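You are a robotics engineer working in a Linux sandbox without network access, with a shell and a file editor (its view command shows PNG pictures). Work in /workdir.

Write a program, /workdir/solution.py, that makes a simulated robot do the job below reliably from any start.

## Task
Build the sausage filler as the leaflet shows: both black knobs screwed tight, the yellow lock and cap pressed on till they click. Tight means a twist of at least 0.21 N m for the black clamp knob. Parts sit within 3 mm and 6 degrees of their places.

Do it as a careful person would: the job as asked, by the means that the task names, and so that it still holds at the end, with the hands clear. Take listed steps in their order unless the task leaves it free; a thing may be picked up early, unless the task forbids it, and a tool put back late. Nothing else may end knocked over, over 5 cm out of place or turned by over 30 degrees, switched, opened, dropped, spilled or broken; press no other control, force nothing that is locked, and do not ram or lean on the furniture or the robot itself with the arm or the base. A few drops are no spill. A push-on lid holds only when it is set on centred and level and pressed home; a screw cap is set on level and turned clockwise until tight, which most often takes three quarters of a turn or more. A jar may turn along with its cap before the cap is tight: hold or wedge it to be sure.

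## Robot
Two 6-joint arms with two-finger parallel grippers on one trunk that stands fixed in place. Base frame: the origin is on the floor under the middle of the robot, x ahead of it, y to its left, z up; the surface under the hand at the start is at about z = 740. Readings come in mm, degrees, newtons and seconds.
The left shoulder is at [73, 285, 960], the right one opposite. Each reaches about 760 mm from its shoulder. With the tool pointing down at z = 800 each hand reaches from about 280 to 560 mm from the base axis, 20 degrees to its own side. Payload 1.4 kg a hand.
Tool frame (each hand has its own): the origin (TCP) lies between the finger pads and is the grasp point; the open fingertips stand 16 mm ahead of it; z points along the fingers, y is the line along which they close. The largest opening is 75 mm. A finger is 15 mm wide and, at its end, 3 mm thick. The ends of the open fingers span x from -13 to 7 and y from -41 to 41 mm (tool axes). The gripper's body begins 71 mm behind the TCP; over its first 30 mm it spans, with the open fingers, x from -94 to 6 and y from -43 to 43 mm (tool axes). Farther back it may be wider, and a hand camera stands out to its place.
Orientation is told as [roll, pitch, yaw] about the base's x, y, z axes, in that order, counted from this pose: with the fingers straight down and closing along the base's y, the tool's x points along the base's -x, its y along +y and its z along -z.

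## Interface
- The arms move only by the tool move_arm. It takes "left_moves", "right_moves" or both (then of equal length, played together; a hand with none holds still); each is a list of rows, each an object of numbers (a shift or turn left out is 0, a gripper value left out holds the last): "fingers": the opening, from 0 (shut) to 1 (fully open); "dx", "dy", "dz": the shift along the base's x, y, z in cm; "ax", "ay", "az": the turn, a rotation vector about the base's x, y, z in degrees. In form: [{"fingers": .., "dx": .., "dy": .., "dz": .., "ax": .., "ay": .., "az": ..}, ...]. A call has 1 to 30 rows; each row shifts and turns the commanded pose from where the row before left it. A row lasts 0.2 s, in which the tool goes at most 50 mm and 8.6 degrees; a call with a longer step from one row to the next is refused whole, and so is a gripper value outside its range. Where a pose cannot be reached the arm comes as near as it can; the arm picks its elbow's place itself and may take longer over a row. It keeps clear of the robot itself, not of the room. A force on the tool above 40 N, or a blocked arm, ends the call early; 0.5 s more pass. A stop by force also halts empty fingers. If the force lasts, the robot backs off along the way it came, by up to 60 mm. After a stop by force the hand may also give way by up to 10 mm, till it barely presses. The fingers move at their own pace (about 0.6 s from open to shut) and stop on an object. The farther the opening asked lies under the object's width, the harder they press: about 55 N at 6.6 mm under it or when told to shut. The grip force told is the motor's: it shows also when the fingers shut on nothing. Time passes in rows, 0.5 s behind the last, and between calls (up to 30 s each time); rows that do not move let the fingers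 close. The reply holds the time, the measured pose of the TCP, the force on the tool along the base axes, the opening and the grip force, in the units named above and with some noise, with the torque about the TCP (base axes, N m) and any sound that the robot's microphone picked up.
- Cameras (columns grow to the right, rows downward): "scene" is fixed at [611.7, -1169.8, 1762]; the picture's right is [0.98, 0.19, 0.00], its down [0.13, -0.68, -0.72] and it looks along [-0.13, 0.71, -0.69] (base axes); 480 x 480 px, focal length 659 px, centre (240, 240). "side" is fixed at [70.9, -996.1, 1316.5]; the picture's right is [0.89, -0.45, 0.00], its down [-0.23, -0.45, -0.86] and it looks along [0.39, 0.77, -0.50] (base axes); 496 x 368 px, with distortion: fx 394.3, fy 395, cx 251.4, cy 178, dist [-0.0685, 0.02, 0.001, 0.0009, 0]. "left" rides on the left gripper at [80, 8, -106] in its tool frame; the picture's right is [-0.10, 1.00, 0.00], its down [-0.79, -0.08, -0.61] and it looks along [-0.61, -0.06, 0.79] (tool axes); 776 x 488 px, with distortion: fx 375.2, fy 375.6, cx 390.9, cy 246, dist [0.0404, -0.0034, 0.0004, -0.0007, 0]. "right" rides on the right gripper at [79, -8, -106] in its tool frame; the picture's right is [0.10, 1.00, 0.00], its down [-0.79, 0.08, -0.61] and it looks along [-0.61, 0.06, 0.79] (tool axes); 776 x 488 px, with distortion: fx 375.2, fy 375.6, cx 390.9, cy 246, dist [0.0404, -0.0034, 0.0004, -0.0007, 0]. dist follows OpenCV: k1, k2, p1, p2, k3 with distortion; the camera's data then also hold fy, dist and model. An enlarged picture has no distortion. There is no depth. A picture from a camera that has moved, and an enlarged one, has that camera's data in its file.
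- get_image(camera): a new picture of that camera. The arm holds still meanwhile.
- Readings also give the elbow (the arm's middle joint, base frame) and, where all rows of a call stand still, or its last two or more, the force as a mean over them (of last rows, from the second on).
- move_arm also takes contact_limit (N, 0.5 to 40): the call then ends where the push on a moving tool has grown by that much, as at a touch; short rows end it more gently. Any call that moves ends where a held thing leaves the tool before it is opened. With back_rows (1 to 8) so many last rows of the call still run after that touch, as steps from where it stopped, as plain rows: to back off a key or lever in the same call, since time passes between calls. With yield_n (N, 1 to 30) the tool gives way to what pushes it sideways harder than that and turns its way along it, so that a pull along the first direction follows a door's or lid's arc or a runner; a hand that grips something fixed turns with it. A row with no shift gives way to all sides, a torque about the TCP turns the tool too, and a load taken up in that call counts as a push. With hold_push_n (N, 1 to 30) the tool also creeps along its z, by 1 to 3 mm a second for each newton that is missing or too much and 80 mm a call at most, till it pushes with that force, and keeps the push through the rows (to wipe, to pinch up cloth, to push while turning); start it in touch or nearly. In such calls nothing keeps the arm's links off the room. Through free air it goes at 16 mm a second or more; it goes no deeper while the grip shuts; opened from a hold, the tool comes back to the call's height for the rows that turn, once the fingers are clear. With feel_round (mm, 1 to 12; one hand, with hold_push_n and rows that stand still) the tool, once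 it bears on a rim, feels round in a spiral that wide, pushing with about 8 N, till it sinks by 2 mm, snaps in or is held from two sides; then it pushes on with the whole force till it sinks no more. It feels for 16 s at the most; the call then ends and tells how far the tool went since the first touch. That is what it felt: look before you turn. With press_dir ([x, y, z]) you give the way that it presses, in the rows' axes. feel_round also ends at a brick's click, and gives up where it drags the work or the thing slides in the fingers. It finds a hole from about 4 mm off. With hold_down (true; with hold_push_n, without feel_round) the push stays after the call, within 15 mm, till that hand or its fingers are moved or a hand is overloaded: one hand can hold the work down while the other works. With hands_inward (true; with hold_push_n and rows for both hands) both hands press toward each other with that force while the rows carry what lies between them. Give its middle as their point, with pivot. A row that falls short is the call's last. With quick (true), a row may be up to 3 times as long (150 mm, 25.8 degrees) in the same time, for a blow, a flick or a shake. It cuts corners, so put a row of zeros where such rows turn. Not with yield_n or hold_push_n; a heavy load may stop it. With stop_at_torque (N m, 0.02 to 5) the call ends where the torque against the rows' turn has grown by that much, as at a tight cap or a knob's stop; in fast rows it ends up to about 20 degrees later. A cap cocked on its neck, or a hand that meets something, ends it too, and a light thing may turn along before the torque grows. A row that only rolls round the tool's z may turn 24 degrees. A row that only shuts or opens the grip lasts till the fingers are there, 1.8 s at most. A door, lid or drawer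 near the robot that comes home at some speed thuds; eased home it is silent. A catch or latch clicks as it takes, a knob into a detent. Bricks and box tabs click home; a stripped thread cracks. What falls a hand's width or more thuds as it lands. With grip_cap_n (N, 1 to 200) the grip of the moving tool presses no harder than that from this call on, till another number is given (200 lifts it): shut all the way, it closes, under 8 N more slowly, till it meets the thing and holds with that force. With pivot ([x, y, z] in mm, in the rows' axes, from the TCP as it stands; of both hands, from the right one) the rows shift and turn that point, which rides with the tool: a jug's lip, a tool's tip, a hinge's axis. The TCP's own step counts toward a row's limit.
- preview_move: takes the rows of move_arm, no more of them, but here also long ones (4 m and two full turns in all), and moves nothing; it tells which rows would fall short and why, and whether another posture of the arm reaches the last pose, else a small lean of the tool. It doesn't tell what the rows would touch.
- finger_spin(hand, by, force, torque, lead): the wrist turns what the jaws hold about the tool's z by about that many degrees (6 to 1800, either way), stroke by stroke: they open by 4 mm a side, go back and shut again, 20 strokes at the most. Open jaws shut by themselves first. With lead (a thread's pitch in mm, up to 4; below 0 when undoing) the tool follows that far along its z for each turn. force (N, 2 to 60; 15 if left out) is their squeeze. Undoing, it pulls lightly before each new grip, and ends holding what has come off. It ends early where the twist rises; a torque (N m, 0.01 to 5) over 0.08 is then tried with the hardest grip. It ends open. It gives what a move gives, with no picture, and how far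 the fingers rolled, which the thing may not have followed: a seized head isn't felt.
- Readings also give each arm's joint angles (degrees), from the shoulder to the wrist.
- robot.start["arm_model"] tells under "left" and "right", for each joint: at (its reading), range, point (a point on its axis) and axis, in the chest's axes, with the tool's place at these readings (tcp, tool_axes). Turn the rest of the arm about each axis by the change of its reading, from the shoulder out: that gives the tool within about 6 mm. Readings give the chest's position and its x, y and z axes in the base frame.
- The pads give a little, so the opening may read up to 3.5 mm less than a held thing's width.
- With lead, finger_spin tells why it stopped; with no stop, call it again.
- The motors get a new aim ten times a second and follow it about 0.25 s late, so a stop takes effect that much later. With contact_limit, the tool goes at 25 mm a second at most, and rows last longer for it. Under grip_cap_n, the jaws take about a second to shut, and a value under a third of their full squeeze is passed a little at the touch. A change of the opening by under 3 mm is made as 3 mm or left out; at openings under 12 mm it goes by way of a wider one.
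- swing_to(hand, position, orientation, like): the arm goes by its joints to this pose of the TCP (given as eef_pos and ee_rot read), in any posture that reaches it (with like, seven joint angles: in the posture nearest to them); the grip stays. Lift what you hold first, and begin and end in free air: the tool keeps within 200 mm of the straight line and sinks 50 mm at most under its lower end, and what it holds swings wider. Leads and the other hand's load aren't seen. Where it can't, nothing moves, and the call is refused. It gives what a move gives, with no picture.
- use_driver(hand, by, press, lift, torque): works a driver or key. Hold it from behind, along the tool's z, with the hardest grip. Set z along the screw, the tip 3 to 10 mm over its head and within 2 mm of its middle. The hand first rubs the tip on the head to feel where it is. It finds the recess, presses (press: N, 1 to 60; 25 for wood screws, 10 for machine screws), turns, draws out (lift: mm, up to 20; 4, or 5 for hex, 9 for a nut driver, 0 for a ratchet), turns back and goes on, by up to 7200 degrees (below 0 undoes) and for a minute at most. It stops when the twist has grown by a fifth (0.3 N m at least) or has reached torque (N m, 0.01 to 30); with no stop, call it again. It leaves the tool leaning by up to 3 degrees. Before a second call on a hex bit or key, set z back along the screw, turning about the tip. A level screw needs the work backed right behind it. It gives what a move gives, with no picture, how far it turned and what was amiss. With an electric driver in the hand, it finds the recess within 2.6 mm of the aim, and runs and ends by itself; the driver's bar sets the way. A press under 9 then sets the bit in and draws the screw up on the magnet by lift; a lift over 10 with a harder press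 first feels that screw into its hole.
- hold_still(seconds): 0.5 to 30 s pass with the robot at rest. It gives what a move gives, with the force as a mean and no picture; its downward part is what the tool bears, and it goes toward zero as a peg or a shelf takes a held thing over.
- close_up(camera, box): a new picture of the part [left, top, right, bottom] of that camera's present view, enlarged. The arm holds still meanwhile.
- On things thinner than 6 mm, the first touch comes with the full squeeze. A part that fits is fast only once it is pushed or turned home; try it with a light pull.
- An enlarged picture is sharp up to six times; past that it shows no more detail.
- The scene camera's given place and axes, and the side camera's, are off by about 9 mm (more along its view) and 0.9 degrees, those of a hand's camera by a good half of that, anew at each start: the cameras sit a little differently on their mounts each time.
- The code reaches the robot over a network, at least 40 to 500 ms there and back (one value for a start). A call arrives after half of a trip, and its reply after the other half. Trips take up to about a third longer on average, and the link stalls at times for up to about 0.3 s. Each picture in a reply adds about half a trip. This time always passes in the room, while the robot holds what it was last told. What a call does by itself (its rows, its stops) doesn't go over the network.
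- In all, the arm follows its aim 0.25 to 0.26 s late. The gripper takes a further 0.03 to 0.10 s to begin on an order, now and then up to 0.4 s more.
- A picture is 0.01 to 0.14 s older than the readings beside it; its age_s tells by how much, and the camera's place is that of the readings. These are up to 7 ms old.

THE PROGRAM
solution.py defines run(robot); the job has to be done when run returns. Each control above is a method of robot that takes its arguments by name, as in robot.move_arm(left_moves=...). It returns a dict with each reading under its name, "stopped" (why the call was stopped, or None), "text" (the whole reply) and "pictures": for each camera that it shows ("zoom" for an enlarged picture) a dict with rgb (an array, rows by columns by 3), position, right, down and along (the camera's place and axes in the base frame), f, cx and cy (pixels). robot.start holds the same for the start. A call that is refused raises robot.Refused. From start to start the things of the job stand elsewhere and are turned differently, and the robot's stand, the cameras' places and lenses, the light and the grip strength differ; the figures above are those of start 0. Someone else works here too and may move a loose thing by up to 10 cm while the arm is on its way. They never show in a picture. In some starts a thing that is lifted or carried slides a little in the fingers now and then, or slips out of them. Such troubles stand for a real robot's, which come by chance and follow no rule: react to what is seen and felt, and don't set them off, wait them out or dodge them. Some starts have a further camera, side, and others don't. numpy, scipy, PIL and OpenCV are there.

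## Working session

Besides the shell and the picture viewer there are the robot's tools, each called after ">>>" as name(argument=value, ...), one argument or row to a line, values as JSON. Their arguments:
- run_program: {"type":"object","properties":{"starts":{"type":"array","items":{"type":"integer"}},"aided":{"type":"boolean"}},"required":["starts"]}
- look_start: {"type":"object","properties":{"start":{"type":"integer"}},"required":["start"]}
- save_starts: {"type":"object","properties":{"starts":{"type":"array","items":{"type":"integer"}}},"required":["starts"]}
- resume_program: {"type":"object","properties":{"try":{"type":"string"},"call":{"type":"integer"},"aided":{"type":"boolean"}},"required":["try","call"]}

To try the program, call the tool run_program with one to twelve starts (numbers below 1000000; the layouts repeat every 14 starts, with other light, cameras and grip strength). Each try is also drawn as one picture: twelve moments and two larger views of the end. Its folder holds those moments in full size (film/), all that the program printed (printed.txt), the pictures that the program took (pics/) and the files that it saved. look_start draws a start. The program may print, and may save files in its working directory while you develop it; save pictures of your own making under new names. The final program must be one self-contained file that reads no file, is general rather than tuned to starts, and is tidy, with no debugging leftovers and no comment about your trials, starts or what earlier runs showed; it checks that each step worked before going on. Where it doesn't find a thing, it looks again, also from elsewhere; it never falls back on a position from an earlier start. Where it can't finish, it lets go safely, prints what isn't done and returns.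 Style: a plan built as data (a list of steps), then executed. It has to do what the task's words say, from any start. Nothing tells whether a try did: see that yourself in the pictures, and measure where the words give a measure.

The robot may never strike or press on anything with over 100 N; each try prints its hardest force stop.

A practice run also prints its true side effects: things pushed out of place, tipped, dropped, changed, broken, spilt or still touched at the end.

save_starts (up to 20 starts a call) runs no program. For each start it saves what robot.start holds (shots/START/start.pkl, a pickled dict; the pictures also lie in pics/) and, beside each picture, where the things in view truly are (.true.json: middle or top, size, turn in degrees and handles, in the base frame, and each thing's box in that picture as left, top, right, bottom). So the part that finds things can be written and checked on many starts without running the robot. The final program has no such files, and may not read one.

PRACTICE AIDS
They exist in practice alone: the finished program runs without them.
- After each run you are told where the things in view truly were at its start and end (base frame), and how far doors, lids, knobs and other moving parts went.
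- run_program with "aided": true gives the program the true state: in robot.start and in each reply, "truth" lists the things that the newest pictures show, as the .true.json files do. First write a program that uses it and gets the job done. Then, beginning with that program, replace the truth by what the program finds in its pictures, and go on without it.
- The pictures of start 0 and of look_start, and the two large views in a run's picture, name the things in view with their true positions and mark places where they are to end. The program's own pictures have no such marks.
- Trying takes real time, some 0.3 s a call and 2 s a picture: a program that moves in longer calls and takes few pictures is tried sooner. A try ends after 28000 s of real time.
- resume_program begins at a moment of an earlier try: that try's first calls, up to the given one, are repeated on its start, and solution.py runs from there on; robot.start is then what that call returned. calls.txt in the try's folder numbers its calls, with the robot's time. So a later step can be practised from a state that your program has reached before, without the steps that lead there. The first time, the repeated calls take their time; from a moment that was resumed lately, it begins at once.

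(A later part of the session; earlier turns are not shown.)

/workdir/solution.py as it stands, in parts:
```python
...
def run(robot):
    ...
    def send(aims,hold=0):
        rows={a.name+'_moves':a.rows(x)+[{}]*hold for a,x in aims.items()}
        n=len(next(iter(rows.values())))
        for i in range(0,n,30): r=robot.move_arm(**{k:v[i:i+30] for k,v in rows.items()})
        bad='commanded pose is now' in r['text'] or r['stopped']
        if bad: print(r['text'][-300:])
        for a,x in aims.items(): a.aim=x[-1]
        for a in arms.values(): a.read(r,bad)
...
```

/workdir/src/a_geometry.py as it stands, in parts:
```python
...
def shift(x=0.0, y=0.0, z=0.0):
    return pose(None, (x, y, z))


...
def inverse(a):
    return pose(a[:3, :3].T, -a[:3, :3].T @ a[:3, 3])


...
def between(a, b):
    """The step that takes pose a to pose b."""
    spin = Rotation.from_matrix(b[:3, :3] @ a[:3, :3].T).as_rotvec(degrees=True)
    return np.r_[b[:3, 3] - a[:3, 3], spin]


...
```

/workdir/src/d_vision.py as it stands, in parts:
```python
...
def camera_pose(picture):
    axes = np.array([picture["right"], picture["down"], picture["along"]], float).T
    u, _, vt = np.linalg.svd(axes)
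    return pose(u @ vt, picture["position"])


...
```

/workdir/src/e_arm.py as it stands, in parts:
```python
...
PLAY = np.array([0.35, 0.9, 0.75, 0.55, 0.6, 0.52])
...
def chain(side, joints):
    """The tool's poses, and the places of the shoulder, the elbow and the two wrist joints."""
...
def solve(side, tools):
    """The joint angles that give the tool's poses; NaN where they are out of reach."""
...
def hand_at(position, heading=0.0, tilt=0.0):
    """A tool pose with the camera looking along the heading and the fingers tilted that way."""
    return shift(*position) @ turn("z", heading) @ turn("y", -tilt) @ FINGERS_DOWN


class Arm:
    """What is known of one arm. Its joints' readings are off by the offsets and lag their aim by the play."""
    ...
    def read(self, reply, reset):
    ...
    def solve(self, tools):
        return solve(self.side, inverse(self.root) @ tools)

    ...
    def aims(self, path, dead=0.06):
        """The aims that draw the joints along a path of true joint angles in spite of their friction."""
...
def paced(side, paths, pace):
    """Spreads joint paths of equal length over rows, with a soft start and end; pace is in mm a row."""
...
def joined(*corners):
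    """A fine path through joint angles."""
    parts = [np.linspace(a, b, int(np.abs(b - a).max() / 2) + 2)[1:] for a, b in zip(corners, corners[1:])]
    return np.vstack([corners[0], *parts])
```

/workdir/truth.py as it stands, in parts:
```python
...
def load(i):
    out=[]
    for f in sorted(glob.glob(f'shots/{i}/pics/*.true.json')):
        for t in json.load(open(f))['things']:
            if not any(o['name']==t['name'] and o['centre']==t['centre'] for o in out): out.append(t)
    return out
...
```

View /tmp/m.png

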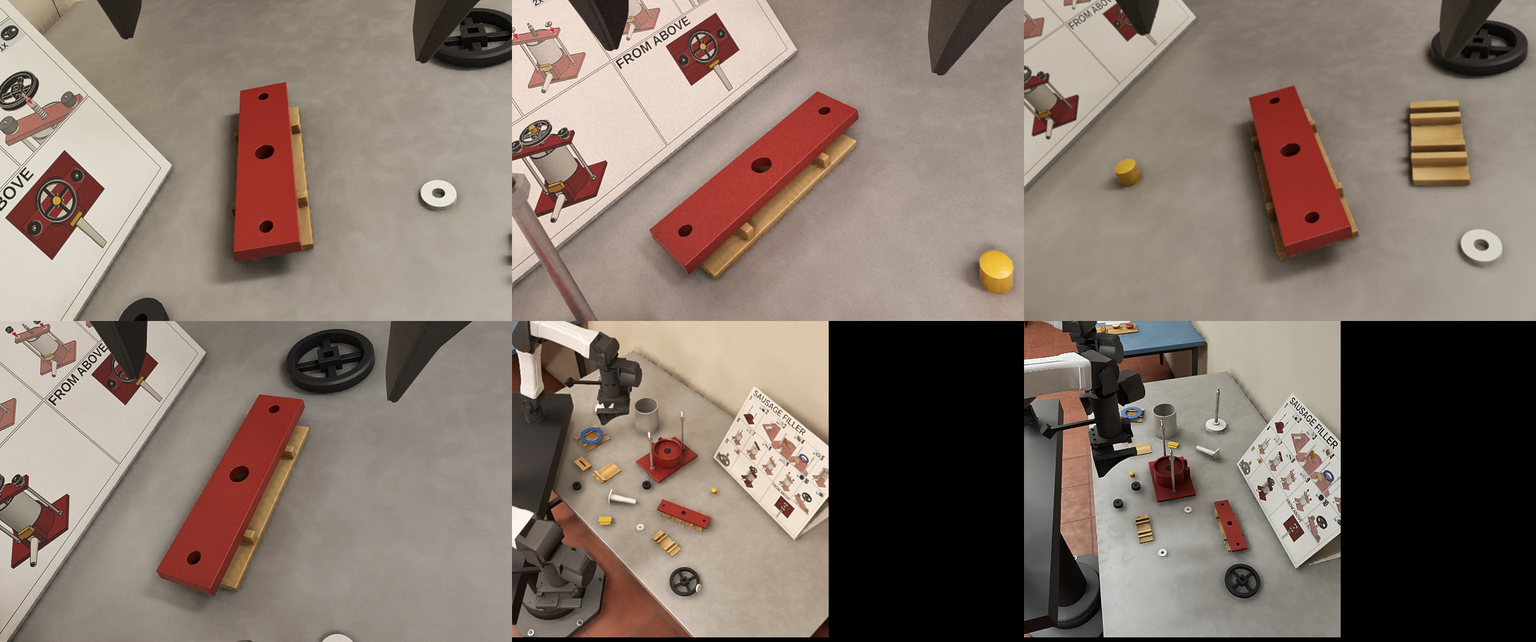

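```bash
cd /workdir
cat > dev/e8.py <<'EOF'
import pickle
def run(robot):
    arms={h:Arm(h,robot.start) for h in ('left','right')}; log=[]; A=list(arms.values()); tag=['']
    def send(aims,hold=0):
        rows={a.name+'_moves':a.rows(x)+[{}]*hold for a,x in aims.items()}
        n=len(next(iter(rows.values())))
        for i in range(0,n,30): r=robot.move_arm(**{k:v[i:i+30] for k,v in rows.items()})
        bad='commanded pose is now' in r['text'] or r['stopped']
        if bad: print(r['text'][-300:])
        for a,x in aims.items(): a.aim=x[-1]
        for a in A: a.read(r,bad)
        log.append((tag[0],r['clock'],[(a.aim.copy(),a.reading.copy(),a.sensed.copy(),getattr(a,'goal',None),a.force) for a in A]))
    def go(T,pace=35,hold=1,learn=True):
        n=max(len(joined(a.joints,T[a])) for a in A); before={a:a.joints for a in A}
        for a in A: a.goal=T[a]
        P=paced([a.side for a in A],[np.linspace(a.joints,T[a],n) for a in A],pace)
        send({a:a.aims(p) for a,p in zip(A,P)},hold)
        for a in A:
            lead=a.aim-a.reading; d=T[a]-before[a]
            up=np.where(d>0.06,lead-a.rising,np.where(d<-0.06,lead-a.falling,0))
            if learn: a.rising=a.rising+up; a.falling=a.falling+up
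    def ring(a,b,r,z,t,h=0): return hand_at(a.shoulder*(1,1,0)+(r*np.cos(np.radians(b)),r*np.sin(np.radians(b)),z),b+h,t)
    rng=np.random.default_rng(1)
    for trial in range(5):
        T={a:ring(a,rng.uniform(0,20)*a.side,rng.uniform(270,350),1010,rng.uniform(12,22),rng.uniform(-50,50)) for a in A}
        tag[0]='far'; go({a:solve(a.side,shift(z=25)@T[a]) for a in A})
        for i in range(4): tag[0]='settle%d'%i; go({a:solve(a.side,T[a]) for a in A},10)
        for i in range(3):
            T={a:shift(*rng.normal(0,1.5,2))@T[a] if i==0 else T[a] for a in A}
            tag[0]='side%d'%i; go({a:solve(a.side,T[a]) for a in A},10)
        for i in range(5):
            T={a:shift(z=-3)@T[a] for a in A}; tag[0]='down%d'%i; go({a:solve(a.side,T[a]) for a in A},10)
        tag[0]='wait'; send({a:a.aim[None] for a in A},5)
        if trial in (1,3):
            for i in range(24):
                tag[0]='stair'; send({a:(a.aim+0.1*(1 if trial==1 else -1)*np.array([1,-1,1,1,1,1]))[None] for a in A},0)
        for k in range(2):
            T={a:shift(*rng.normal(0,2,2),2)@T[a] for a in A}
            for a in A: a.goal=solve(a.side,T[a])
            amp=np.array([1.5,-1.3,1.1,-0.9,0.75,-0.6,0.45,-0.3,0.15,0])[:,None]*PLAY*(1,1,-1,1,1,1)
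            tag[0]='dither'; send({a:a.goal+np.repeat(amp,k+1,0) for a in A},1)
    pickle.dump(log,open('log.pkl','wb'))
EOF
cat src/a_geometry.py src/b_shapes.py src/c_parts.py src/d_vision.py src/e_arm.py dev/e8.py > solution.py
```

```text
(no output)
```

>>> run_program(
  starts=[0,1],
)

```text
start 0: the program ran to its end; ended at 174 s after 128 calls; force stops 0; side effects: none; picture: runs/013_start0/film.png
truly, at the start (base frame, mm): sausage filler base middle [525.0, -126.0, 841.0], turned -24.0 degrees; filling nozzle middle [523.0, 26.0, 753.0], turned -100.0 degrees; blue sealing ring middle [420.0, 264.0, 756.0], turned -80.0 degrees; filler barrel middle [641.0, 125.0, 795.0], turned 160.0 degrees; piston middle [631.0, 299.0, 829.0], turned 65.0 degrees; red bridge middle [580.0, -393.0, 761.0], turned -79.0 degrees; nylon washer middle [453.0, -368.0, 742.0], turned 61.0 degrees; nylon washer middle [318.0, -423.0, 742.0], turned 117.0 degrees; hand wheel middle [402.0, -561.0, 747.0], turned 2.0 degrees; yellow nozzle lock middle [297.0, -84.0, 746.0], turned 175.0 degrees; black clamp knob middle [373.0, -207.0, 748.0], turned 1.0 degrees; black clamp knob middle [638.0, -260.0, 748.0], turned -173.0 degrees; yellow spindle cap middle [344.0, -153.0, 748.0], turned -119.0 degrees; washer rest middle [390.0, -290.0, 747.0], turned -90.0 degrees; nozzle rest middle [430.0, 70.0, 748.0], turned -90.0 degrees; lock rest middle [390.0, 160.0, 746.0], turned -90.0 degrees
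truly, at the end (base frame, mm): sausage filler base middle [525.0, -126.0, 841.0], turned -24.0 degrees; filling nozzle middle [523.0, 26.0, 753.0], turned -100.0 degrees; blue sealing ring middle [420.0, 264.0, 756.0], turned -80.0 degrees; filler barrel middle [641.0, 125.0, 795.0], turned 160.0 degrees; piston middle [631.0, 299.0, 829.0], turned 65.0 degrees; red bridge middle [580.0, -393.0, 761.0], turned -79.0 degrees; nylon washer middle [453.0, -368.0, 742.0], turned 61.0 degrees; nylon washer middle [318.0, -423.0, 742.0], turned 117.0 degrees; hand wheel middle [402.0, -561.0, 747.0], turned 2.0 degrees; yellow nozzle lock middle [297.0, -84.0, 746.0], turned 175.0 degrees; black clamp knob middle [373.0, -207.0, 748.0], turned 1.0 degrees; black clamp knob middle [638.0, -260.0, 748.0], turned -173.0 degrees; yellow spindle cap middle [344.0, -153.0, 748.0], turned -119.0 degrees; washer rest middle [390.0, -290.0, 747.0], turned -90.0 degrees; seal board middle [420.0, 264.0, 747.0], turned -80.0 degrees; lock rest middle [390.0, 160.0, 746.0], turned -90.0 degrees

start 1: the program ran to its end; ended at 162 s after 128 calls; force stops 0; side effects: none; picture: runs/013_start1/film.png
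truly, at the start (base frame, mm): sausage filler base middle [628.0, 18.0, 841.0], turned 117.0 degrees; filling nozzle middle [362.0, 250.0, 753.0], turned -151.0 degrees; blue sealing ring middle [472.0, 436.0, 756.0], turned -92.0 degrees; filler barrel middle [711.0, 269.0, 795.0], turned -87.0 degrees; piston middle [603.0, 468.0, 829.0], turned 171.0 degrees; red bridge middle [690.0, -201.0, 761.0], turned -94.0 degrees; nylon washer middle [390.0, -120.0, 742.0], turned 51.0 degrees; nylon washer middle [349.0, -279.0, 742.0], turned -119.0 degrees; hand wheel middle [462.0, -336.0, 747.0], turned -156.0 degrees; yellow nozzle lock middle [385.0, 143.0, 746.0], turned 2.0 degrees; black clamp knob middle [409.0, -39.0, 748.0], turned -16.0 degrees; black clamp knob middle [517.0, -130.0, 748.0], turned 10.0 degrees; yellow spindle cap middle [524.0, -224.0, 748.0], turned -111.0 degrees; washer rest middle [440.0, -140.0, 747.0], turned -90.0 degrees; nozzle rest middle [480.0, 220.0, 748.0], turned -90.0 degrees; lock rest middle [440.0, 310.0, 746.0], turned -90.0 degrees
truly, at the end (base frame, mm): sausage filler base middle [628.0, 18.0, 841.0], turned 117.0 degrees; filling nozzle middle [362.0, 250.0, 753.0], turned -151.0 degrees; blue sealing ring middle [472.0, 436.0, 756.0], turned -92.0 degrees; filler barrel middle [711.0, 269.0, 795.0], turned -87.0 degrees; piston middle [603.0, 468.0, 829.0], turned 171.0 degrees; red bridge middle [690.0, -201.0, 761.0], turned -94.0 degrees; nylon washer middle [390.0, -120.0, 742.0], turned 51.0 degrees; nylon washer middle [349.0, -279.0, 742.0], turned -119.0 degrees; hand wheel middle [462.0, -336.0, 747.0], turned -156.0 degrees; yellow nozzle lock middle [385.0, 143.0, 746.0], turned 2.0 degrees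; black clamp knob middle [409.0, -39.0, 748.0], turned -16.0 degrees; black clamp knob middle [517.0, -130.0, 748.0], turned 10.0 degrees; yellow spindle cap middle [524.0, -224.0, 748.0], turned -111.0 degrees; lock rest middle [440.0, 310.0, 746.0], turned -90.0 degrees; seal board middle [472.0, 436.0, 747.0], turned -92.0 degrees; nozzle rest middle [480.0, 220.0, 748.0], turned -90.0 degrees
```

```bash
cd /workdir && export OMP_NUM_THREADS=1 && cat > dev/t6.py <<'EOF'
exec(open('dev/off.py').read())
R={}; LE=[]
for st in (0,1):
    log=pickle.load(open(f'runs/{sys.argv[1]}_start{st}/log.pkl','rb'))
    for tag,clock,d in log:
        for side,(aim,rd,se,goal,f) in zip((1,-1),d):
            if tag!='stair':
                e=between(chain(side,goal)[0],chain(side,se)[0]); R.setdefault(tag,[]).append(np.r_[e,se-goal])
    if st==0:
        S=np.array([d[0][1] for tag,c,d in log if tag=='stair']); A=np.array([d[0][0] for tag,c,d in log if tag=='stair'])
        for j in range(6): print(j,np.round(np.diff(S[:24,j])*100).astype(int),'lead',np.round((A-S)[[0,12,23],j],2))
        for j in range(6): print(j,np.round(np.diff(S[24:,j])*100).astype(int),'lead',np.round((A-S)[[24,36,47],j],2))
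for t,v in R.items():
    v=np.array(v); print('%-8s'%t,'rms',np.sqrt((v**2).mean(0)),'max xy %.1f'%np.hypot(v[:,0],v[:,1]).max())
EOF
python3 dev/t6.py 013
```

```text
0 [12  2  3 27  7  7 -5  9  0  6 41  3  1  0 -3 26 38 -1  4 14 29 -2 -2] lead [0.26 0.34 0.41]
1 [ -8  -2 -25 -14 -31 -12 -11   2   0 -28  -2   2  -6   0 -49 -23   6   5 -23 -20  -8   6 -12] lead [-1.21 -1.12 -0.98]
2 [ 5  4 28 12 29 10  5  0 -2 22  7  8 -1  0 31 31 -6 -7 29  4  8 -2 21] lead [0.76 0.69 0.7 ]
3 [  3   6  -2   3  -2   4  -2   4   2  -5  -4   3   7   0   3  -2  37  12  -5   7  28  10 -12] lead [-0.55  0.55  0.8 ]
4 [ 0 -7  0 14 -3  1 -8  5  0  4  0 -2  0  0  0  5 32  8  1  6 37 -2 -2] lead [-0.49  0.65  0.9 ]
5 [  2   3   3  36  16   8  -6  29   0  13   1  -4   1   0  -6  27  35  11   4  21  24   1 -12] lead [0.77 0.97 1.02]
0 [ -4  -4 -19  -3  -2  -6  -1  -2  -1 -24  -4  -6   2  -2 -32 -12 -25  -2   0 -28  -2 -23  -4] lead [ 0.22 -0.23 -0.05]
1 [  0  -1   9  -5   2   1  -1   0 -11  10   1  -6   2   2   3  -2   4   2   7  17   2   0  -3] lead [-1.02  0.21  0.96]
2 [  0   4 -11   8  -2  -3  -5   3  11 -18   2   5  -5   0 -18 -21  -7  -2 -12   3  -7  -3   4] lead [ 0.61 -0.53 -0.95]
3 [ -1  -5  10  -9   0  -1 -31  -3 -14   5 -54  -9   3  -2  -2  -5 -53   0   5 -10 -23 -23  -7] lead [-0.68 -0.77 -0.69]
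4 [ -1  -4 -44  -9  -1  -4 -20  -1  -3  -4 -24   3   1  -1 -46  -7 -20  -1   0  -5 -27 -25 -10] lead [-0.54 -0.61 -0.32]
5 [ -4 -14 -35  -4  -2 -16   2  -2  -4 -13  -4  -8   2  -2 -23  -7 -81  -2   0 -24   3 -16  -5] lead [-0.52 -0.7  -0.25]
far      rms [0.96 1.66 1.99 0.17 0.36 0.25 0.29 0.22 0.36 0.36 0.19 0.19] max xy 4.0
settle0  rms [1.1  1.18 1.37 0.12 0.23 0.28 0.22 0.25 0.45 0.31 0.14 0.22] max xy 3.0
settle1  rms [0.56 0.98 0.91 0.18 0.21 0.23 0.2  0.17 0.25 0.2  0.21 0.16] max xy 2.6
settle2  rms [0.75 1.47 1.57 0.17 0.34 0.24 0.27 0.24 0.35 0.25 0.17 0.18] max xy 4.2
settle3  rms [0.99 1.09 1.45 0.13 0.32 0.22 0.22 0.33 0.25 0.15 0.1  0.15] max xy 3.2
side0    rms [0.85 1.27 1.2  0.22 0.29 0.21 0.26 0.26 0.25 0.26 0.22 0.22] max xy 3.8
side1    rms [0.67 1.27 1.38 0.11 0.29 0.3  0.21 0.27 0.25 0.21 0.15 0.18] max xy 3.5
side2    rms [0.75 1.19 1.45 0.15 0.34 0.27 0.23 0.21 0.19 0.2  0.13 0.18] max xy 3.0
down0    rms [0.96 1.02 1.41 0.12 0.26 0.2  0.19 0.2  0.32 0.24 0.12 0.18] max xy 2.8
down1    rms [0.63 1.02 0.86 0.12 0.15 0.18 0.18 0.17 0.2  0.18 0.13 0.16] max xy 2.4
down2    rms [0.55 0.68 1.25 0.16 0.18 0.2  0.16 0.16 0.27 0.2  0.19 0.16] max xy 1.7
down3    rms [0.61 0.9  1.14 0.16 0.19 0.2  0.18 0.23 0.37 0.27 0.17 0.13] max xy 2.9
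down4    rms [0.67 0.88 1.28 0.14 0.25 0.15 0.17 0.23 0.3  0.24 0.14 0.21] max xy 2.2
wait     rms [0.69 0.94 1.23 0.15 0.24 0.16 0.19 0.22 0.31 0.26 0.15 0.2 ] max xy 2.4
dither   rms [1.72 1.37 2.14 0.18 0.33 0.21 0.27 0.31 0.46 0.39 0.28 0.34] max xy 4.7
```

```bash
cd /workdir && python3 - <<'EOF'
s=open('dev/e8.py').read()
a=s.index('    for trial in range(5):')
s=s[:a]+'''    for trial in range(4):
        T={a:ring(a,rng.uniform(0,20)*a.side,rng.uniform(270,350),1000,rng.uniform(12,30),rng.uniform(-60,60)) for a in A}
        tag[0]='far'; go({a:solve(a.side,shift(z=25)@T[a]) for a in A}); go({a:solve(a.side,T[a]) for a in A},10)
        W=np.array([0,0,0,1,1,0.])
        for name,pat in (('w1',[1,1,0,0]),('w2',[1,1,.5,0,0]),('w3',[1,0,0])):
            for i in range(5):
                tag[0]=name+('first' if i==0 else ''); X={}
                for a in A:
                    d=rng.uniform(-.35,.35,6)*W; a.goal=a.sensed+d
                    X[a]=a.aim+d-2.3*W*np.array(pat)[:,None]
                send(X,0)
            tag[0]='j2'
            for a in A: a.goal=a.sensed+np.array([0,1.2,0,0,0,0])
            send({a:a.aim+np.array([0,1.2,0,0,0,0])*np.array([[.33],[.66],[1]]) for a in A},0)
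    pickle.dump(log,open('log.pkl','wb'))
'''
open('dev/e9.py','w').write(s)
EOF
cat src/a_geometry.py src/b_shapes.py src/c_parts.py src/d_vision.py src/e_arm.py dev/e9.py > solution.py
```

```text
(no output)
```

>>> run_program(
  starts=[0,1],
)

```text
start 0: the program ran to its end; ended at 125 s after 80 calls; force stops 0; side effects: none; picture: runs/014_start0/film.png
truly, at the start (base frame, mm): sausage filler base middle [525.0, -126.0, 841.0], turned -24.0 degrees; filling nozzle middle [523.0, 26.0, 753.0], turned -100.0 degrees; blue sealing ring middle [420.0, 264.0, 756.0], turned -80.0 degrees; filler barrel middle [641.0, 125.0, 795.0], turned 160.0 degrees; piston middle [631.0, 299.0, 829.0], turned 65.0 degrees; red bridge middle [580.0, -393.0, 761.0], turned -79.0 degrees; nylon washer middle [453.0, -368.0, 742.0], turned 61.0 degrees; nylon washer middle [318.0, -423.0, 742.0], turned 117.0 degrees; hand wheel middle [402.0, -561.0, 747.0], turned 2.0 degrees; yellow nozzle lock middle [297.0, -84.0, 746.0], turned 175.0 degrees; black clamp knob middle [373.0, -207.0, 748.0], turned 1.0 degrees; black clamp knob middle [638.0, -260.0, 748.0], turned -173.0 degrees; yellow spindle cap middle [344.0, -153.0, 748.0], turned -119.0 degrees; washer rest middle [390.0, -290.0, 747.0], turned -90.0 degrees; nozzle rest middle [430.0, 70.0, 748.0], turned -90.0 degrees; lock rest middle [390.0, 160.0, 746.0], turned -90.0 degrees
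truly, at the end (base frame, mm): sausage filler base middle [525.0, -126.0, 841.0], turned -24.0 degrees; filling nozzle middle [523.0, 26.0, 753.0], turned -100.0 degrees; blue sealing ring middle [420.0, 264.0, 756.0], turned -80.0 degrees; filler barrel middle [641.0, 125.0, 795.0], turned 160.0 degrees; piston middle [631.0, 299.0, 829.0], turned 65.0 degrees; red bridge middle [580.0, -393.0, 761.0], turned -79.0 degrees; nylon washer middle [453.0, -368.0, 742.0], turned 61.0 degrees; nylon washer middle [318.0, -423.0, 742.0], turned 117.0 degrees; hand wheel middle [402.0, -561.0, 747.0], turned 2.0 degrees; yellow nozzle lock middle [297.0, -84.0, 746.0], turned 175.0 degrees; black clamp knob middle [373.0, -207.0, 748.0], turned 1.0 degrees; black clamp knob middle [638.0, -260.0, 748.0], turned -173.0 degrees; yellow spindle cap middle [344.0, -153.0, 748.0], turned -119.0 degrees; washer rest middle [390.0, -290.0, 747.0], turned -90.0 degrees; seal board middle [420.0, 264.0, 747.0], turned -80.0 degrees; lock rest middle [390.0, 160.0, 746.0], turned -90.0 degrees

start 1: the program ran to its end; ended at 118 s after 80 calls; force stops 0; side effects: none; picture: runs/014_start1/film.png
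truly, at the start (base frame, mm): sausage filler base middle [628.0, 18.0, 841.0], turned 117.0 degrees; filling nozzle middle [362.0, 250.0, 753.0], turned -151.0 degrees; blue sealing ring middle [472.0, 436.0, 756.0], turned -92.0 degrees; filler barrel middle [711.0, 269.0, 795.0], turned -87.0 degrees; piston middle [603.0, 468.0, 829.0], turned 171.0 degrees; red bridge middle [690.0, -201.0, 761.0], turned -94.0 degrees; nylon washer middle [390.0, -120.0, 742.0], turned 51.0 degrees; nylon washer middle [349.0, -279.0, 742.0], turned -119.0 degrees; hand wheel middle [462.0, -336.0, 747.0], turned -156.0 degrees; yellow nozzle lock middle [385.0, 143.0, 746.0], turned 2.0 degrees; black clamp knob middle [409.0, -39.0, 748.0], turned -16.0 degrees; black clamp knob middle [517.0, -130.0, 748.0], turned 10.0 degrees; yellow spindle cap middle [524.0, -224.0, 748.0], turned -111.0 degrees; washer rest middle [440.0, -140.0, 747.0], turned -90.0 degrees; nozzle rest middle [480.0, 220.0, 748.0], turned -90.0 degrees; lock rest middle [440.0, 310.0, 746.0], turned -90.0 degrees
truly, at the end (base frame, mm): sausage filler base middle [628.0, 18.0, 841.0], turned 117.0 degrees; filling nozzle middle [362.0, 250.0, 753.0], turned -151.0 degrees; blue sealing ring middle [472.0, 436.0, 756.0], turned -92.0 degrees; filler barrel middle [711.0, 269.0, 795.0], turned -87.0 degrees; piston middle [603.0, 468.0, 829.0], turned 171.0 degrees; red bridge middle [690.0, -201.0, 761.0], turned -94.0 degrees; nylon washer middle [390.0, -120.0, 742.0], turned 51.0 degrees; nylon washer middle [349.0, -279.0, 742.0], turned -119.0 degrees; hand wheel middle [462.0, -336.0, 747.0], turned -156.0 degrees; yellow nozzle lock middle [385.0, 143.0, 746.0], turned 2.0 degrees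; black clamp knob middle [409.0, -39.0, 748.0], turned -16.0 degrees; black clamp knob middle [517.0, -130.0, 748.0], turned 10.0 degrees; yellow spindle cap middle [524.0, -224.0, 748.0], turned -111.0 degrees; lock rest middle [440.0, 310.0, 746.0], turned -90.0 degrees; seal board middle [472.0, 436.0, 747.0], turned -92.0 degrees; nozzle rest middle [480.0, 220.0, 748.0], turned -90.0 degrees
```

```bash
cd /workdir && export OMP_NUM_THREADS=1 && sed -i 's/    if st==0:/    if 0:/' dev/t6.py && python3 dev/t6.py 014
```

```text
far      rms [1.31 1.14 1.64 0.22 0.38 0.31 0.2  0.28 0.41 0.35 0.26 0.28] max xy 4.0
w1first  rms [5.76 2.28 1.16 0.76 1.5  0.4  0.16 0.16 0.18 1.42 1.   0.16] max xy 7.8
w1       rms [1.03 0.56 0.55 0.19 0.28 0.1  0.11 0.11 0.14 0.28 0.2  0.1 ] max xy 3.3
j2       rms [1.4  0.62 4.18 0.26 0.66 0.11 0.12 0.81 0.1  0.2  0.21 0.08] max xy 3.6
w2first  rms [1.03 0.88 0.51 0.25 0.3  0.13 0.13 0.12 0.09 0.29 0.27 0.06] max xy 2.4
w2       rms [1.03 0.5  0.37 0.17 0.27 0.08 0.1  0.06 0.05 0.26 0.18 0.06] max xy 2.4
w3first  rms [0.85 0.44 1.61 0.18 0.37 0.08 0.09 0.29 0.06 0.21 0.17 0.06] max xy 2.1
w3       rms [0.86 0.56 0.45 0.16 0.23 0.1  0.12 0.08 0.08 0.21 0.18 0.07] max xy 2.0
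```

```bash
cd /workdir && export OMP_NUM_THREADS=1 && python3 - <<'EOF'
exec(open('dev/off.py').read())
log=pickle.load(open('runs/014_start0/log.pkl','rb'))
for k in (0,):
    p=None
    for tag,c,d in log[:40]:
        aim,rd,se,goal,f=d[k]
        if p is not None: print('%-8s'%tag,'daim',(aim-p[0])[[1,3,4]],'drd',rd-p[1],'lead',(aim-rd))
        p=(aim,rd)
EOF
```

```text
far      daim [-1.07 -5.52  0.2 ] drd [-0.02 -0.55  5.4  -4.98  0.41  0.54] lead [-0.26 -1.49  0.77 -0.57  0.6   0.51]
w1first  daim [ 0.    0.03 -0.12] drd [ 0.03 -0.08 -0.08 -1.25 -0.27  0.21] lead [-0.28 -1.41  0.85  0.71  0.75  0.3 ]
w1       daim [0.   0.34 0.32] drd [-0.18 -0.22  0.36  0.03  0.37 -0.14] lead [-0.11 -1.19  0.49  1.01  0.71  0.44]
w1       daim [ 0.    0.29 -0.32] drd [-0.06 -0.04 -0.04  0.33 -0.31  0.09] lead [-0.04 -1.15  0.52  0.98  0.7   0.34]
w1       daim [ 0.    0.18 -0.25] drd [-0.03 -0.01  0.07  0.61 -0.26  0.01] lead [-0.01 -1.14  0.45  0.55  0.72  0.33]
w1       daim [ 0.   -0.02 -0.16] drd [-0.06 -0.01  0.02 -0.08 -0.43 -0.07] lead [ 0.06 -1.13  0.43  0.61  0.99  0.41]
j2       daim [1.2 0.  0. ] drd [-0.01  0.06  0.06  0.07  0.26  0.03] lead [0.06 0.01 0.38 0.54 0.73 0.38]
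w2first  daim [ 0.   -0.01  0.28] drd [ 0.01 -0.09  0.15 -0.4   0.12 -0.06] lead [0.05 0.1  0.23 0.94 0.89 0.44]
w2       daim [ 0.   -0.2   0.23] drd [ 0.06  0.06  0.01 -0.04  0.15  0.06] lead [-0.01  0.04  0.22  0.77  0.97  0.37]
w2       daim [ 0.   -0.06 -0.28] drd [-0.04 -0.02  0.06 -0.19 -0.11  0.03] lead [0.03 0.06 0.16 0.91 0.8  0.34]
w2       daim [ 0.   -0.21  0.35] drd [ 0.09  0.05 -0.07  0.12  0.2   0.01] lead [-0.06  0.    0.23  0.57  0.95  0.34]
w2       daim [ 0.   -0.03  0.06] drd [ 0.05  0.03 -0.01 -0.2   0.25  0.01] lead [-0.11 -0.03  0.24  0.74  0.76  0.33]
j2       daim [1.2 0.  0. ] drd [-0.12  0.03  0.11  0.14  0.08 -0.06] lead [0.01 1.14 0.14 0.59 0.68 0.39]
w3first  daim [0.   0.05 0.33] drd [-0.05  0.11 -0.01 -0.01  0.07  0.07] lead [0.06 1.03 0.14 0.66 0.95 0.32]
w3       daim [ 0.   -0.26  0.  ] drd [ 0.13  0.01  0.09 -0.34  0.2   0.07] lead [-0.07  1.01  0.06  0.74  0.75  0.24]
w3       daim [ 0.    0.16 -0.22] drd [-0.13  0.1  -0.04  0.21 -0.06 -0.07] lead [0.06 0.92 0.1  0.7  0.59 0.31]
w3       daim [ 0.    0.31 -0.21] drd [ 0.01 -0.11  0.13  0.16 -0.12 -0.05] lead [ 0.06  1.03 -0.03  0.84  0.5   0.37]
w3       daim [ 0.   -0.15  0.17] drd [ 0.15  0.11 -0.13 -0.11  0.03  0.02] lead [-0.09  0.91  0.11  0.8   0.64  0.35]
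j2       daim [1.2 0.  0. ] drd [-0.08  0.87  0.13  0.15  0.09  0.06] lead [-0.01  1.25 -0.02  0.65  0.56  0.29]
far      daim [-21.83 -15.9   -5.7 ] drd [ -4.6  -19.74  16.33 -14.61  -4.58 -37.41] lead [-0.18 -0.84  0.45 -0.64 -0.56 -0.8 ]
far      daim [ 2.07 -5.74  0.03] drd [ 0.8   0.35  5.78 -5.77  0.14 -0.49] lead [ 0.17  0.89  0.54 -0.61 -0.67 -0.58]
w1first  daim [ 0.   -0.19  0.04] drd [-0.16  0.21 -0.05 -1.54 -1.62 -0.24] lead [ 0.34  0.68  0.59  0.74  1.   -0.35]
w1       daim [0.   0.32 0.03] drd [ 0.13  0.    0.05  0.43  0.25 -0.  ] lead [ 0.21  0.68  0.54  0.63  0.78 -0.35]
w1       daim [ 0.    0.01 -0.25] drd [-0.01 -0.03  0.04 -0.24 -0.46 -0.04] lead [ 0.22  0.71  0.5   0.87  0.99 -0.31]
w1       daim [0.   0.21 0.12] drd [ 0.01  0.06 -0.05  0.57  0.22 -0.  ] lead [ 0.21  0.65  0.55  0.51  0.89 -0.31]
w1       daim [ 0.   -0.28  0.17] drd [-0.02  0.02  0.   -0.6   0.19 -0.01] lead [ 0.23  0.63  0.55  0.83  0.87 -0.3 ]
j2       daim [1.2 0.  0. ] drd [-0.13  0.94  0.31  0.   -0.03 -0.04] lead [ 0.36  0.89  0.24  0.82  0.9  -0.25]
w2first  daim [ 0.   -0.06 -0.03] drd [ 0.17  0.13  0.01  0.06 -0.02  0.09] lead [ 0.2   0.76  0.24  0.7   0.9  -0.34]
w2       daim [ 0.   -0.08 -0.11] drd [ 0.05  0.1   0.01 -0.06  0.17 -0.04] lead [ 0.14  0.66  0.23  0.68  0.61 -0.3 ]
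w2       daim [ 0.    0.08 -0.33] drd [-0.05  0.03 -0.03  0.23 -0.7  -0.01] lead [ 0.19  0.63  0.26  0.54  0.99 -0.29]
w2       daim [ 0.    0.31 -0.11] drd [ 0.2   0.03 -0.02  0.15  0.21  0.11] lead [-0.01  0.59  0.28  0.7   0.67 -0.4 ]
w2       daim [ 0.   -0.03  0.24] drd [-0.13  0.07  0.09 -0.11 -0.18 -0.11] lead [ 0.12  0.52  0.19  0.78  1.09 -0.29]
j2       daim [1.2 0.  0. ] drd [ 0.04  0.87 -0.04  0.05  0.56  0.05] lead [ 0.08  0.85  0.22  0.73  0.52 -0.35]
w3first  daim [ 0.   -0.31 -0.2 ] drd [-0.1  -0.1   0.12 -0.41 -0.31 -0.05] lead [ 0.18  0.95  0.11  0.83  0.63 -0.3 ]
w3       daim [0.   0.05 0.21] drd [-0.    0.    0.06  0.16  0.04  0.02] lead [ 0.18  0.95  0.05  0.72  0.8  -0.32]
w3       daim [ 0.   -0.18 -0.  ] drd [ 0.06  0.05 -0.08 -0.15  0.13 -0.05] lead [ 0.11  0.9   0.12  0.69  0.66 -0.27]
w3       daim [ 0.   -0.01 -0.09] drd [ 0.05  0.08  0.06 -0.05 -0.05 -0.03] lead [ 0.06  0.81  0.07  0.73  0.62 -0.24]
w3       daim [ 0.   -0.04 -0.04] drd [-0.07  0.05 -0.07 -0.01 -0.08  0.03] lead [ 0.13  0.76  0.14  0.69  0.66 -0.27]
j2       daim [1.2 0.  0. ] drd [-0.02  1.21  0.14 -0.01 -0.04 -0.04] lead [ 0.15  0.75  0.    0.7   0.7  -0.22]
```

```bash
cd /workdir && cat > dev/e10.py <<'EOF'
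def run(robot):
    a=Arm('left',robot.start); np.set_printoptions(precision=3,suppress=True,linewidth=170)
    robot.move_arm(left_moves=[dict(dx=1,dz=1,ay=-3)]*4+[{}]*3)
    for i in range(9):
        r=robot.hold_still(seconds=0.5) if i<6 else robot.move_arm(left_moves=[{}])
        a.read(r,True); print(r['left_eef_pos'],r['left_ee_rot'],r['left_joint angles'],a.reading)
        if i%3==2:
            p=robot.get_image(camera='left'); c=p['pictures']['left']; print('  cam',c['position'],c['along'],solve(1,camera_pose(c)@inverse(a.mount)))
    print(list(p), list(c))
EOF
cat src/a_geometry.py src/b_shapes.py src/c_parts.py src/d_vision.py src/e_arm.py dev/e10.py > solution.py
```

```text
(no output)
```

>>> run_program(
  starts=[0],
)

```text
start 0: the program ran to its end; ended at 12 s after 13 calls; force stops 0; side effects: none; picture: runs/015_start0/film.png
truly, at the start (base frame, mm): sausage filler base middle [525.0, -126.0, 841.0], turned -24.0 degrees; filling nozzle middle [523.0, 26.0, 753.0], turned -100.0 degrees; blue sealing ring middle [420.0, 264.0, 756.0], turned -80.0 degrees; filler barrel middle [641.0, 125.0, 795.0], turned 160.0 degrees; piston middle [631.0, 299.0, 829.0], turned 65.0 degrees; red bridge middle [580.0, -393.0, 761.0], turned -79.0 degrees; nylon washer middle [453.0, -368.0, 742.0], turned 61.0 degrees; nylon washer middle [318.0, -423.0, 742.0], turned 117.0 degrees; hand wheel middle [402.0, -561.0, 747.0], turned 2.0 degrees; yellow nozzle lock middle [297.0, -84.0, 746.0], turned 175.0 degrees; black clamp knob middle [373.0, -207.0, 748.0], turned 1.0 degrees; black clamp knob middle [638.0, -260.0, 748.0], turned -173.0 degrees; yellow spindle cap middle [344.0, -153.0, 748.0], turned -119.0 degrees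; washer rest middle [390.0, -290.0, 747.0], turned -90.0 degrees; nozzle rest middle [430.0, 70.0, 748.0], turned -90.0 degrees; lock rest middle [390.0, 160.0, 746.0], turned -90.0 degrees
truly, at the end (base frame, mm): sausage filler base middle [525.0, -126.0, 841.0], turned -24.0 degrees; filling nozzle middle [523.0, 26.0, 753.0], turned -100.0 degrees; blue sealing ring middle [420.0, 264.0, 756.0], turned -80.0 degrees; filler barrel middle [641.0, 125.0, 795.0], turned 160.0 degrees; piston middle [631.0, 299.0, 829.0], turned 65.0 degrees; red bridge middle [580.0, -393.0, 761.0], turned -79.0 degrees; nylon washer middle [453.0, -368.0, 742.0], turned 61.0 degrees; nylon washer middle [318.0, -423.0, 742.0], turned 117.0 degrees; hand wheel middle [402.0, -561.0, 747.0], turned 2.0 degrees; yellow nozzle lock middle [297.0, -84.0, 746.0], turned 175.0 degrees; black clamp knob middle [373.0, -207.0, 748.0], turned 1.0 degrees; black clamp knob middle [638.0, -260.0, 748.0], turned -173.0 degrees; yellow spindle cap middle [344.0, -153.0, 748.0], turned -119.0 degrees; washer rest middle [390.0, -290.0, 747.0], turned -90.0 degrees; nozzle rest middle [430.0, 70.0, 748.0], turned -90.0 degrees; lock rest middle [390.0, 160.0, 746.0], turned -90.0 degrees
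[309.4, 11.8, 1019.0] [-0.8, -12.2, -0.7] [48.0, 24.4, 0.0, 64.8, 81.9, 98.4, 46.5] [48.02  24.419 64.747 81.908 98.388 46.578]
[309.4, 11.8, 1019.0] [-0.8, -12.2, -0.7] [48.0, 24.4, 0.0, 64.7, 81.9, 98.4, 46.5] [48.02  24.419 64.747 81.908 98.388 46.578]
[309.5, 11.8, 1019.1] [-0.8, -12.2, -0.7] [48.0, 24.4, 0.0, 64.7, 81.9, 98.4, 46.5] [48.009 24.443 64.688 81.94  98.386 46.567]
  cam [ 209.6   22.6 1106. ] [ 0.761 -0.081 -0.643] [48.027 24.507 64.536 82.029 98.38  46.559]
[309.6, 11.8, 1019.2] [-0.8, -12.2, -0.7] [48.0, 24.4, 0.0, 64.7, 81.9, 98.4, 46.5] [47.998 24.468 64.629 81.973 98.385 46.556]
[309.7, 11.8, 1019.2] [-0.8, -12.2, -0.7] [48.0, 24.4, 0.0, 64.7, 81.9, 98.4, 46.5] [47.987 24.485 64.604 81.979 98.383 46.545]
[309.7, 11.8, 1019.3] [-0.8, -12.3, -0.7] [48.0, 24.4, 0.0, 64.7, 81.9, 98.4, 46.5] [48.019 24.415 64.682 81.907 98.461 46.566]
  cam [ 209.7   22.6 1106.2] [ 0.762 -0.081 -0.643] [48.016 24.515 64.465 82.062 98.393 46.561]
[309.8, 11.9, 1019.3] [-0.8, -12.3, -0.7] [48.0, 24.4, 0.0, 64.7, 81.9, 98.4, 46.5] [47.998 24.412 64.687 81.902 98.457 46.545]
[309.8, 11.9, 1019.3] [-0.9, -12.3, -0.7] [48.0, 24.4, 0.0, 64.7, 81.9, 98.4, 46.5] [47.969 24.326 64.815 81.782 98.384 46.505]
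[310.2, 11.8, 1019.3] [-0.9, -12.3, -0.7] [48.0, 24.4, 0.0, 64.7, 81.9, 98.4, 46.5] [47.935 24.417 64.684 81.817 98.378 46.471]
  cam [ 209.8   22.7 1106.2] [ 0.762 -0.081 -0.643] [47.995 24.494 64.487 82.037 98.4   46.549]
['stopped', 'text', 'taken', 'pictures'] ['position', 'right', 'down', 'along', 'f', 'cx', 'cy', 'fy', 'dist', 'model', 'age_s', 'rgb']
```

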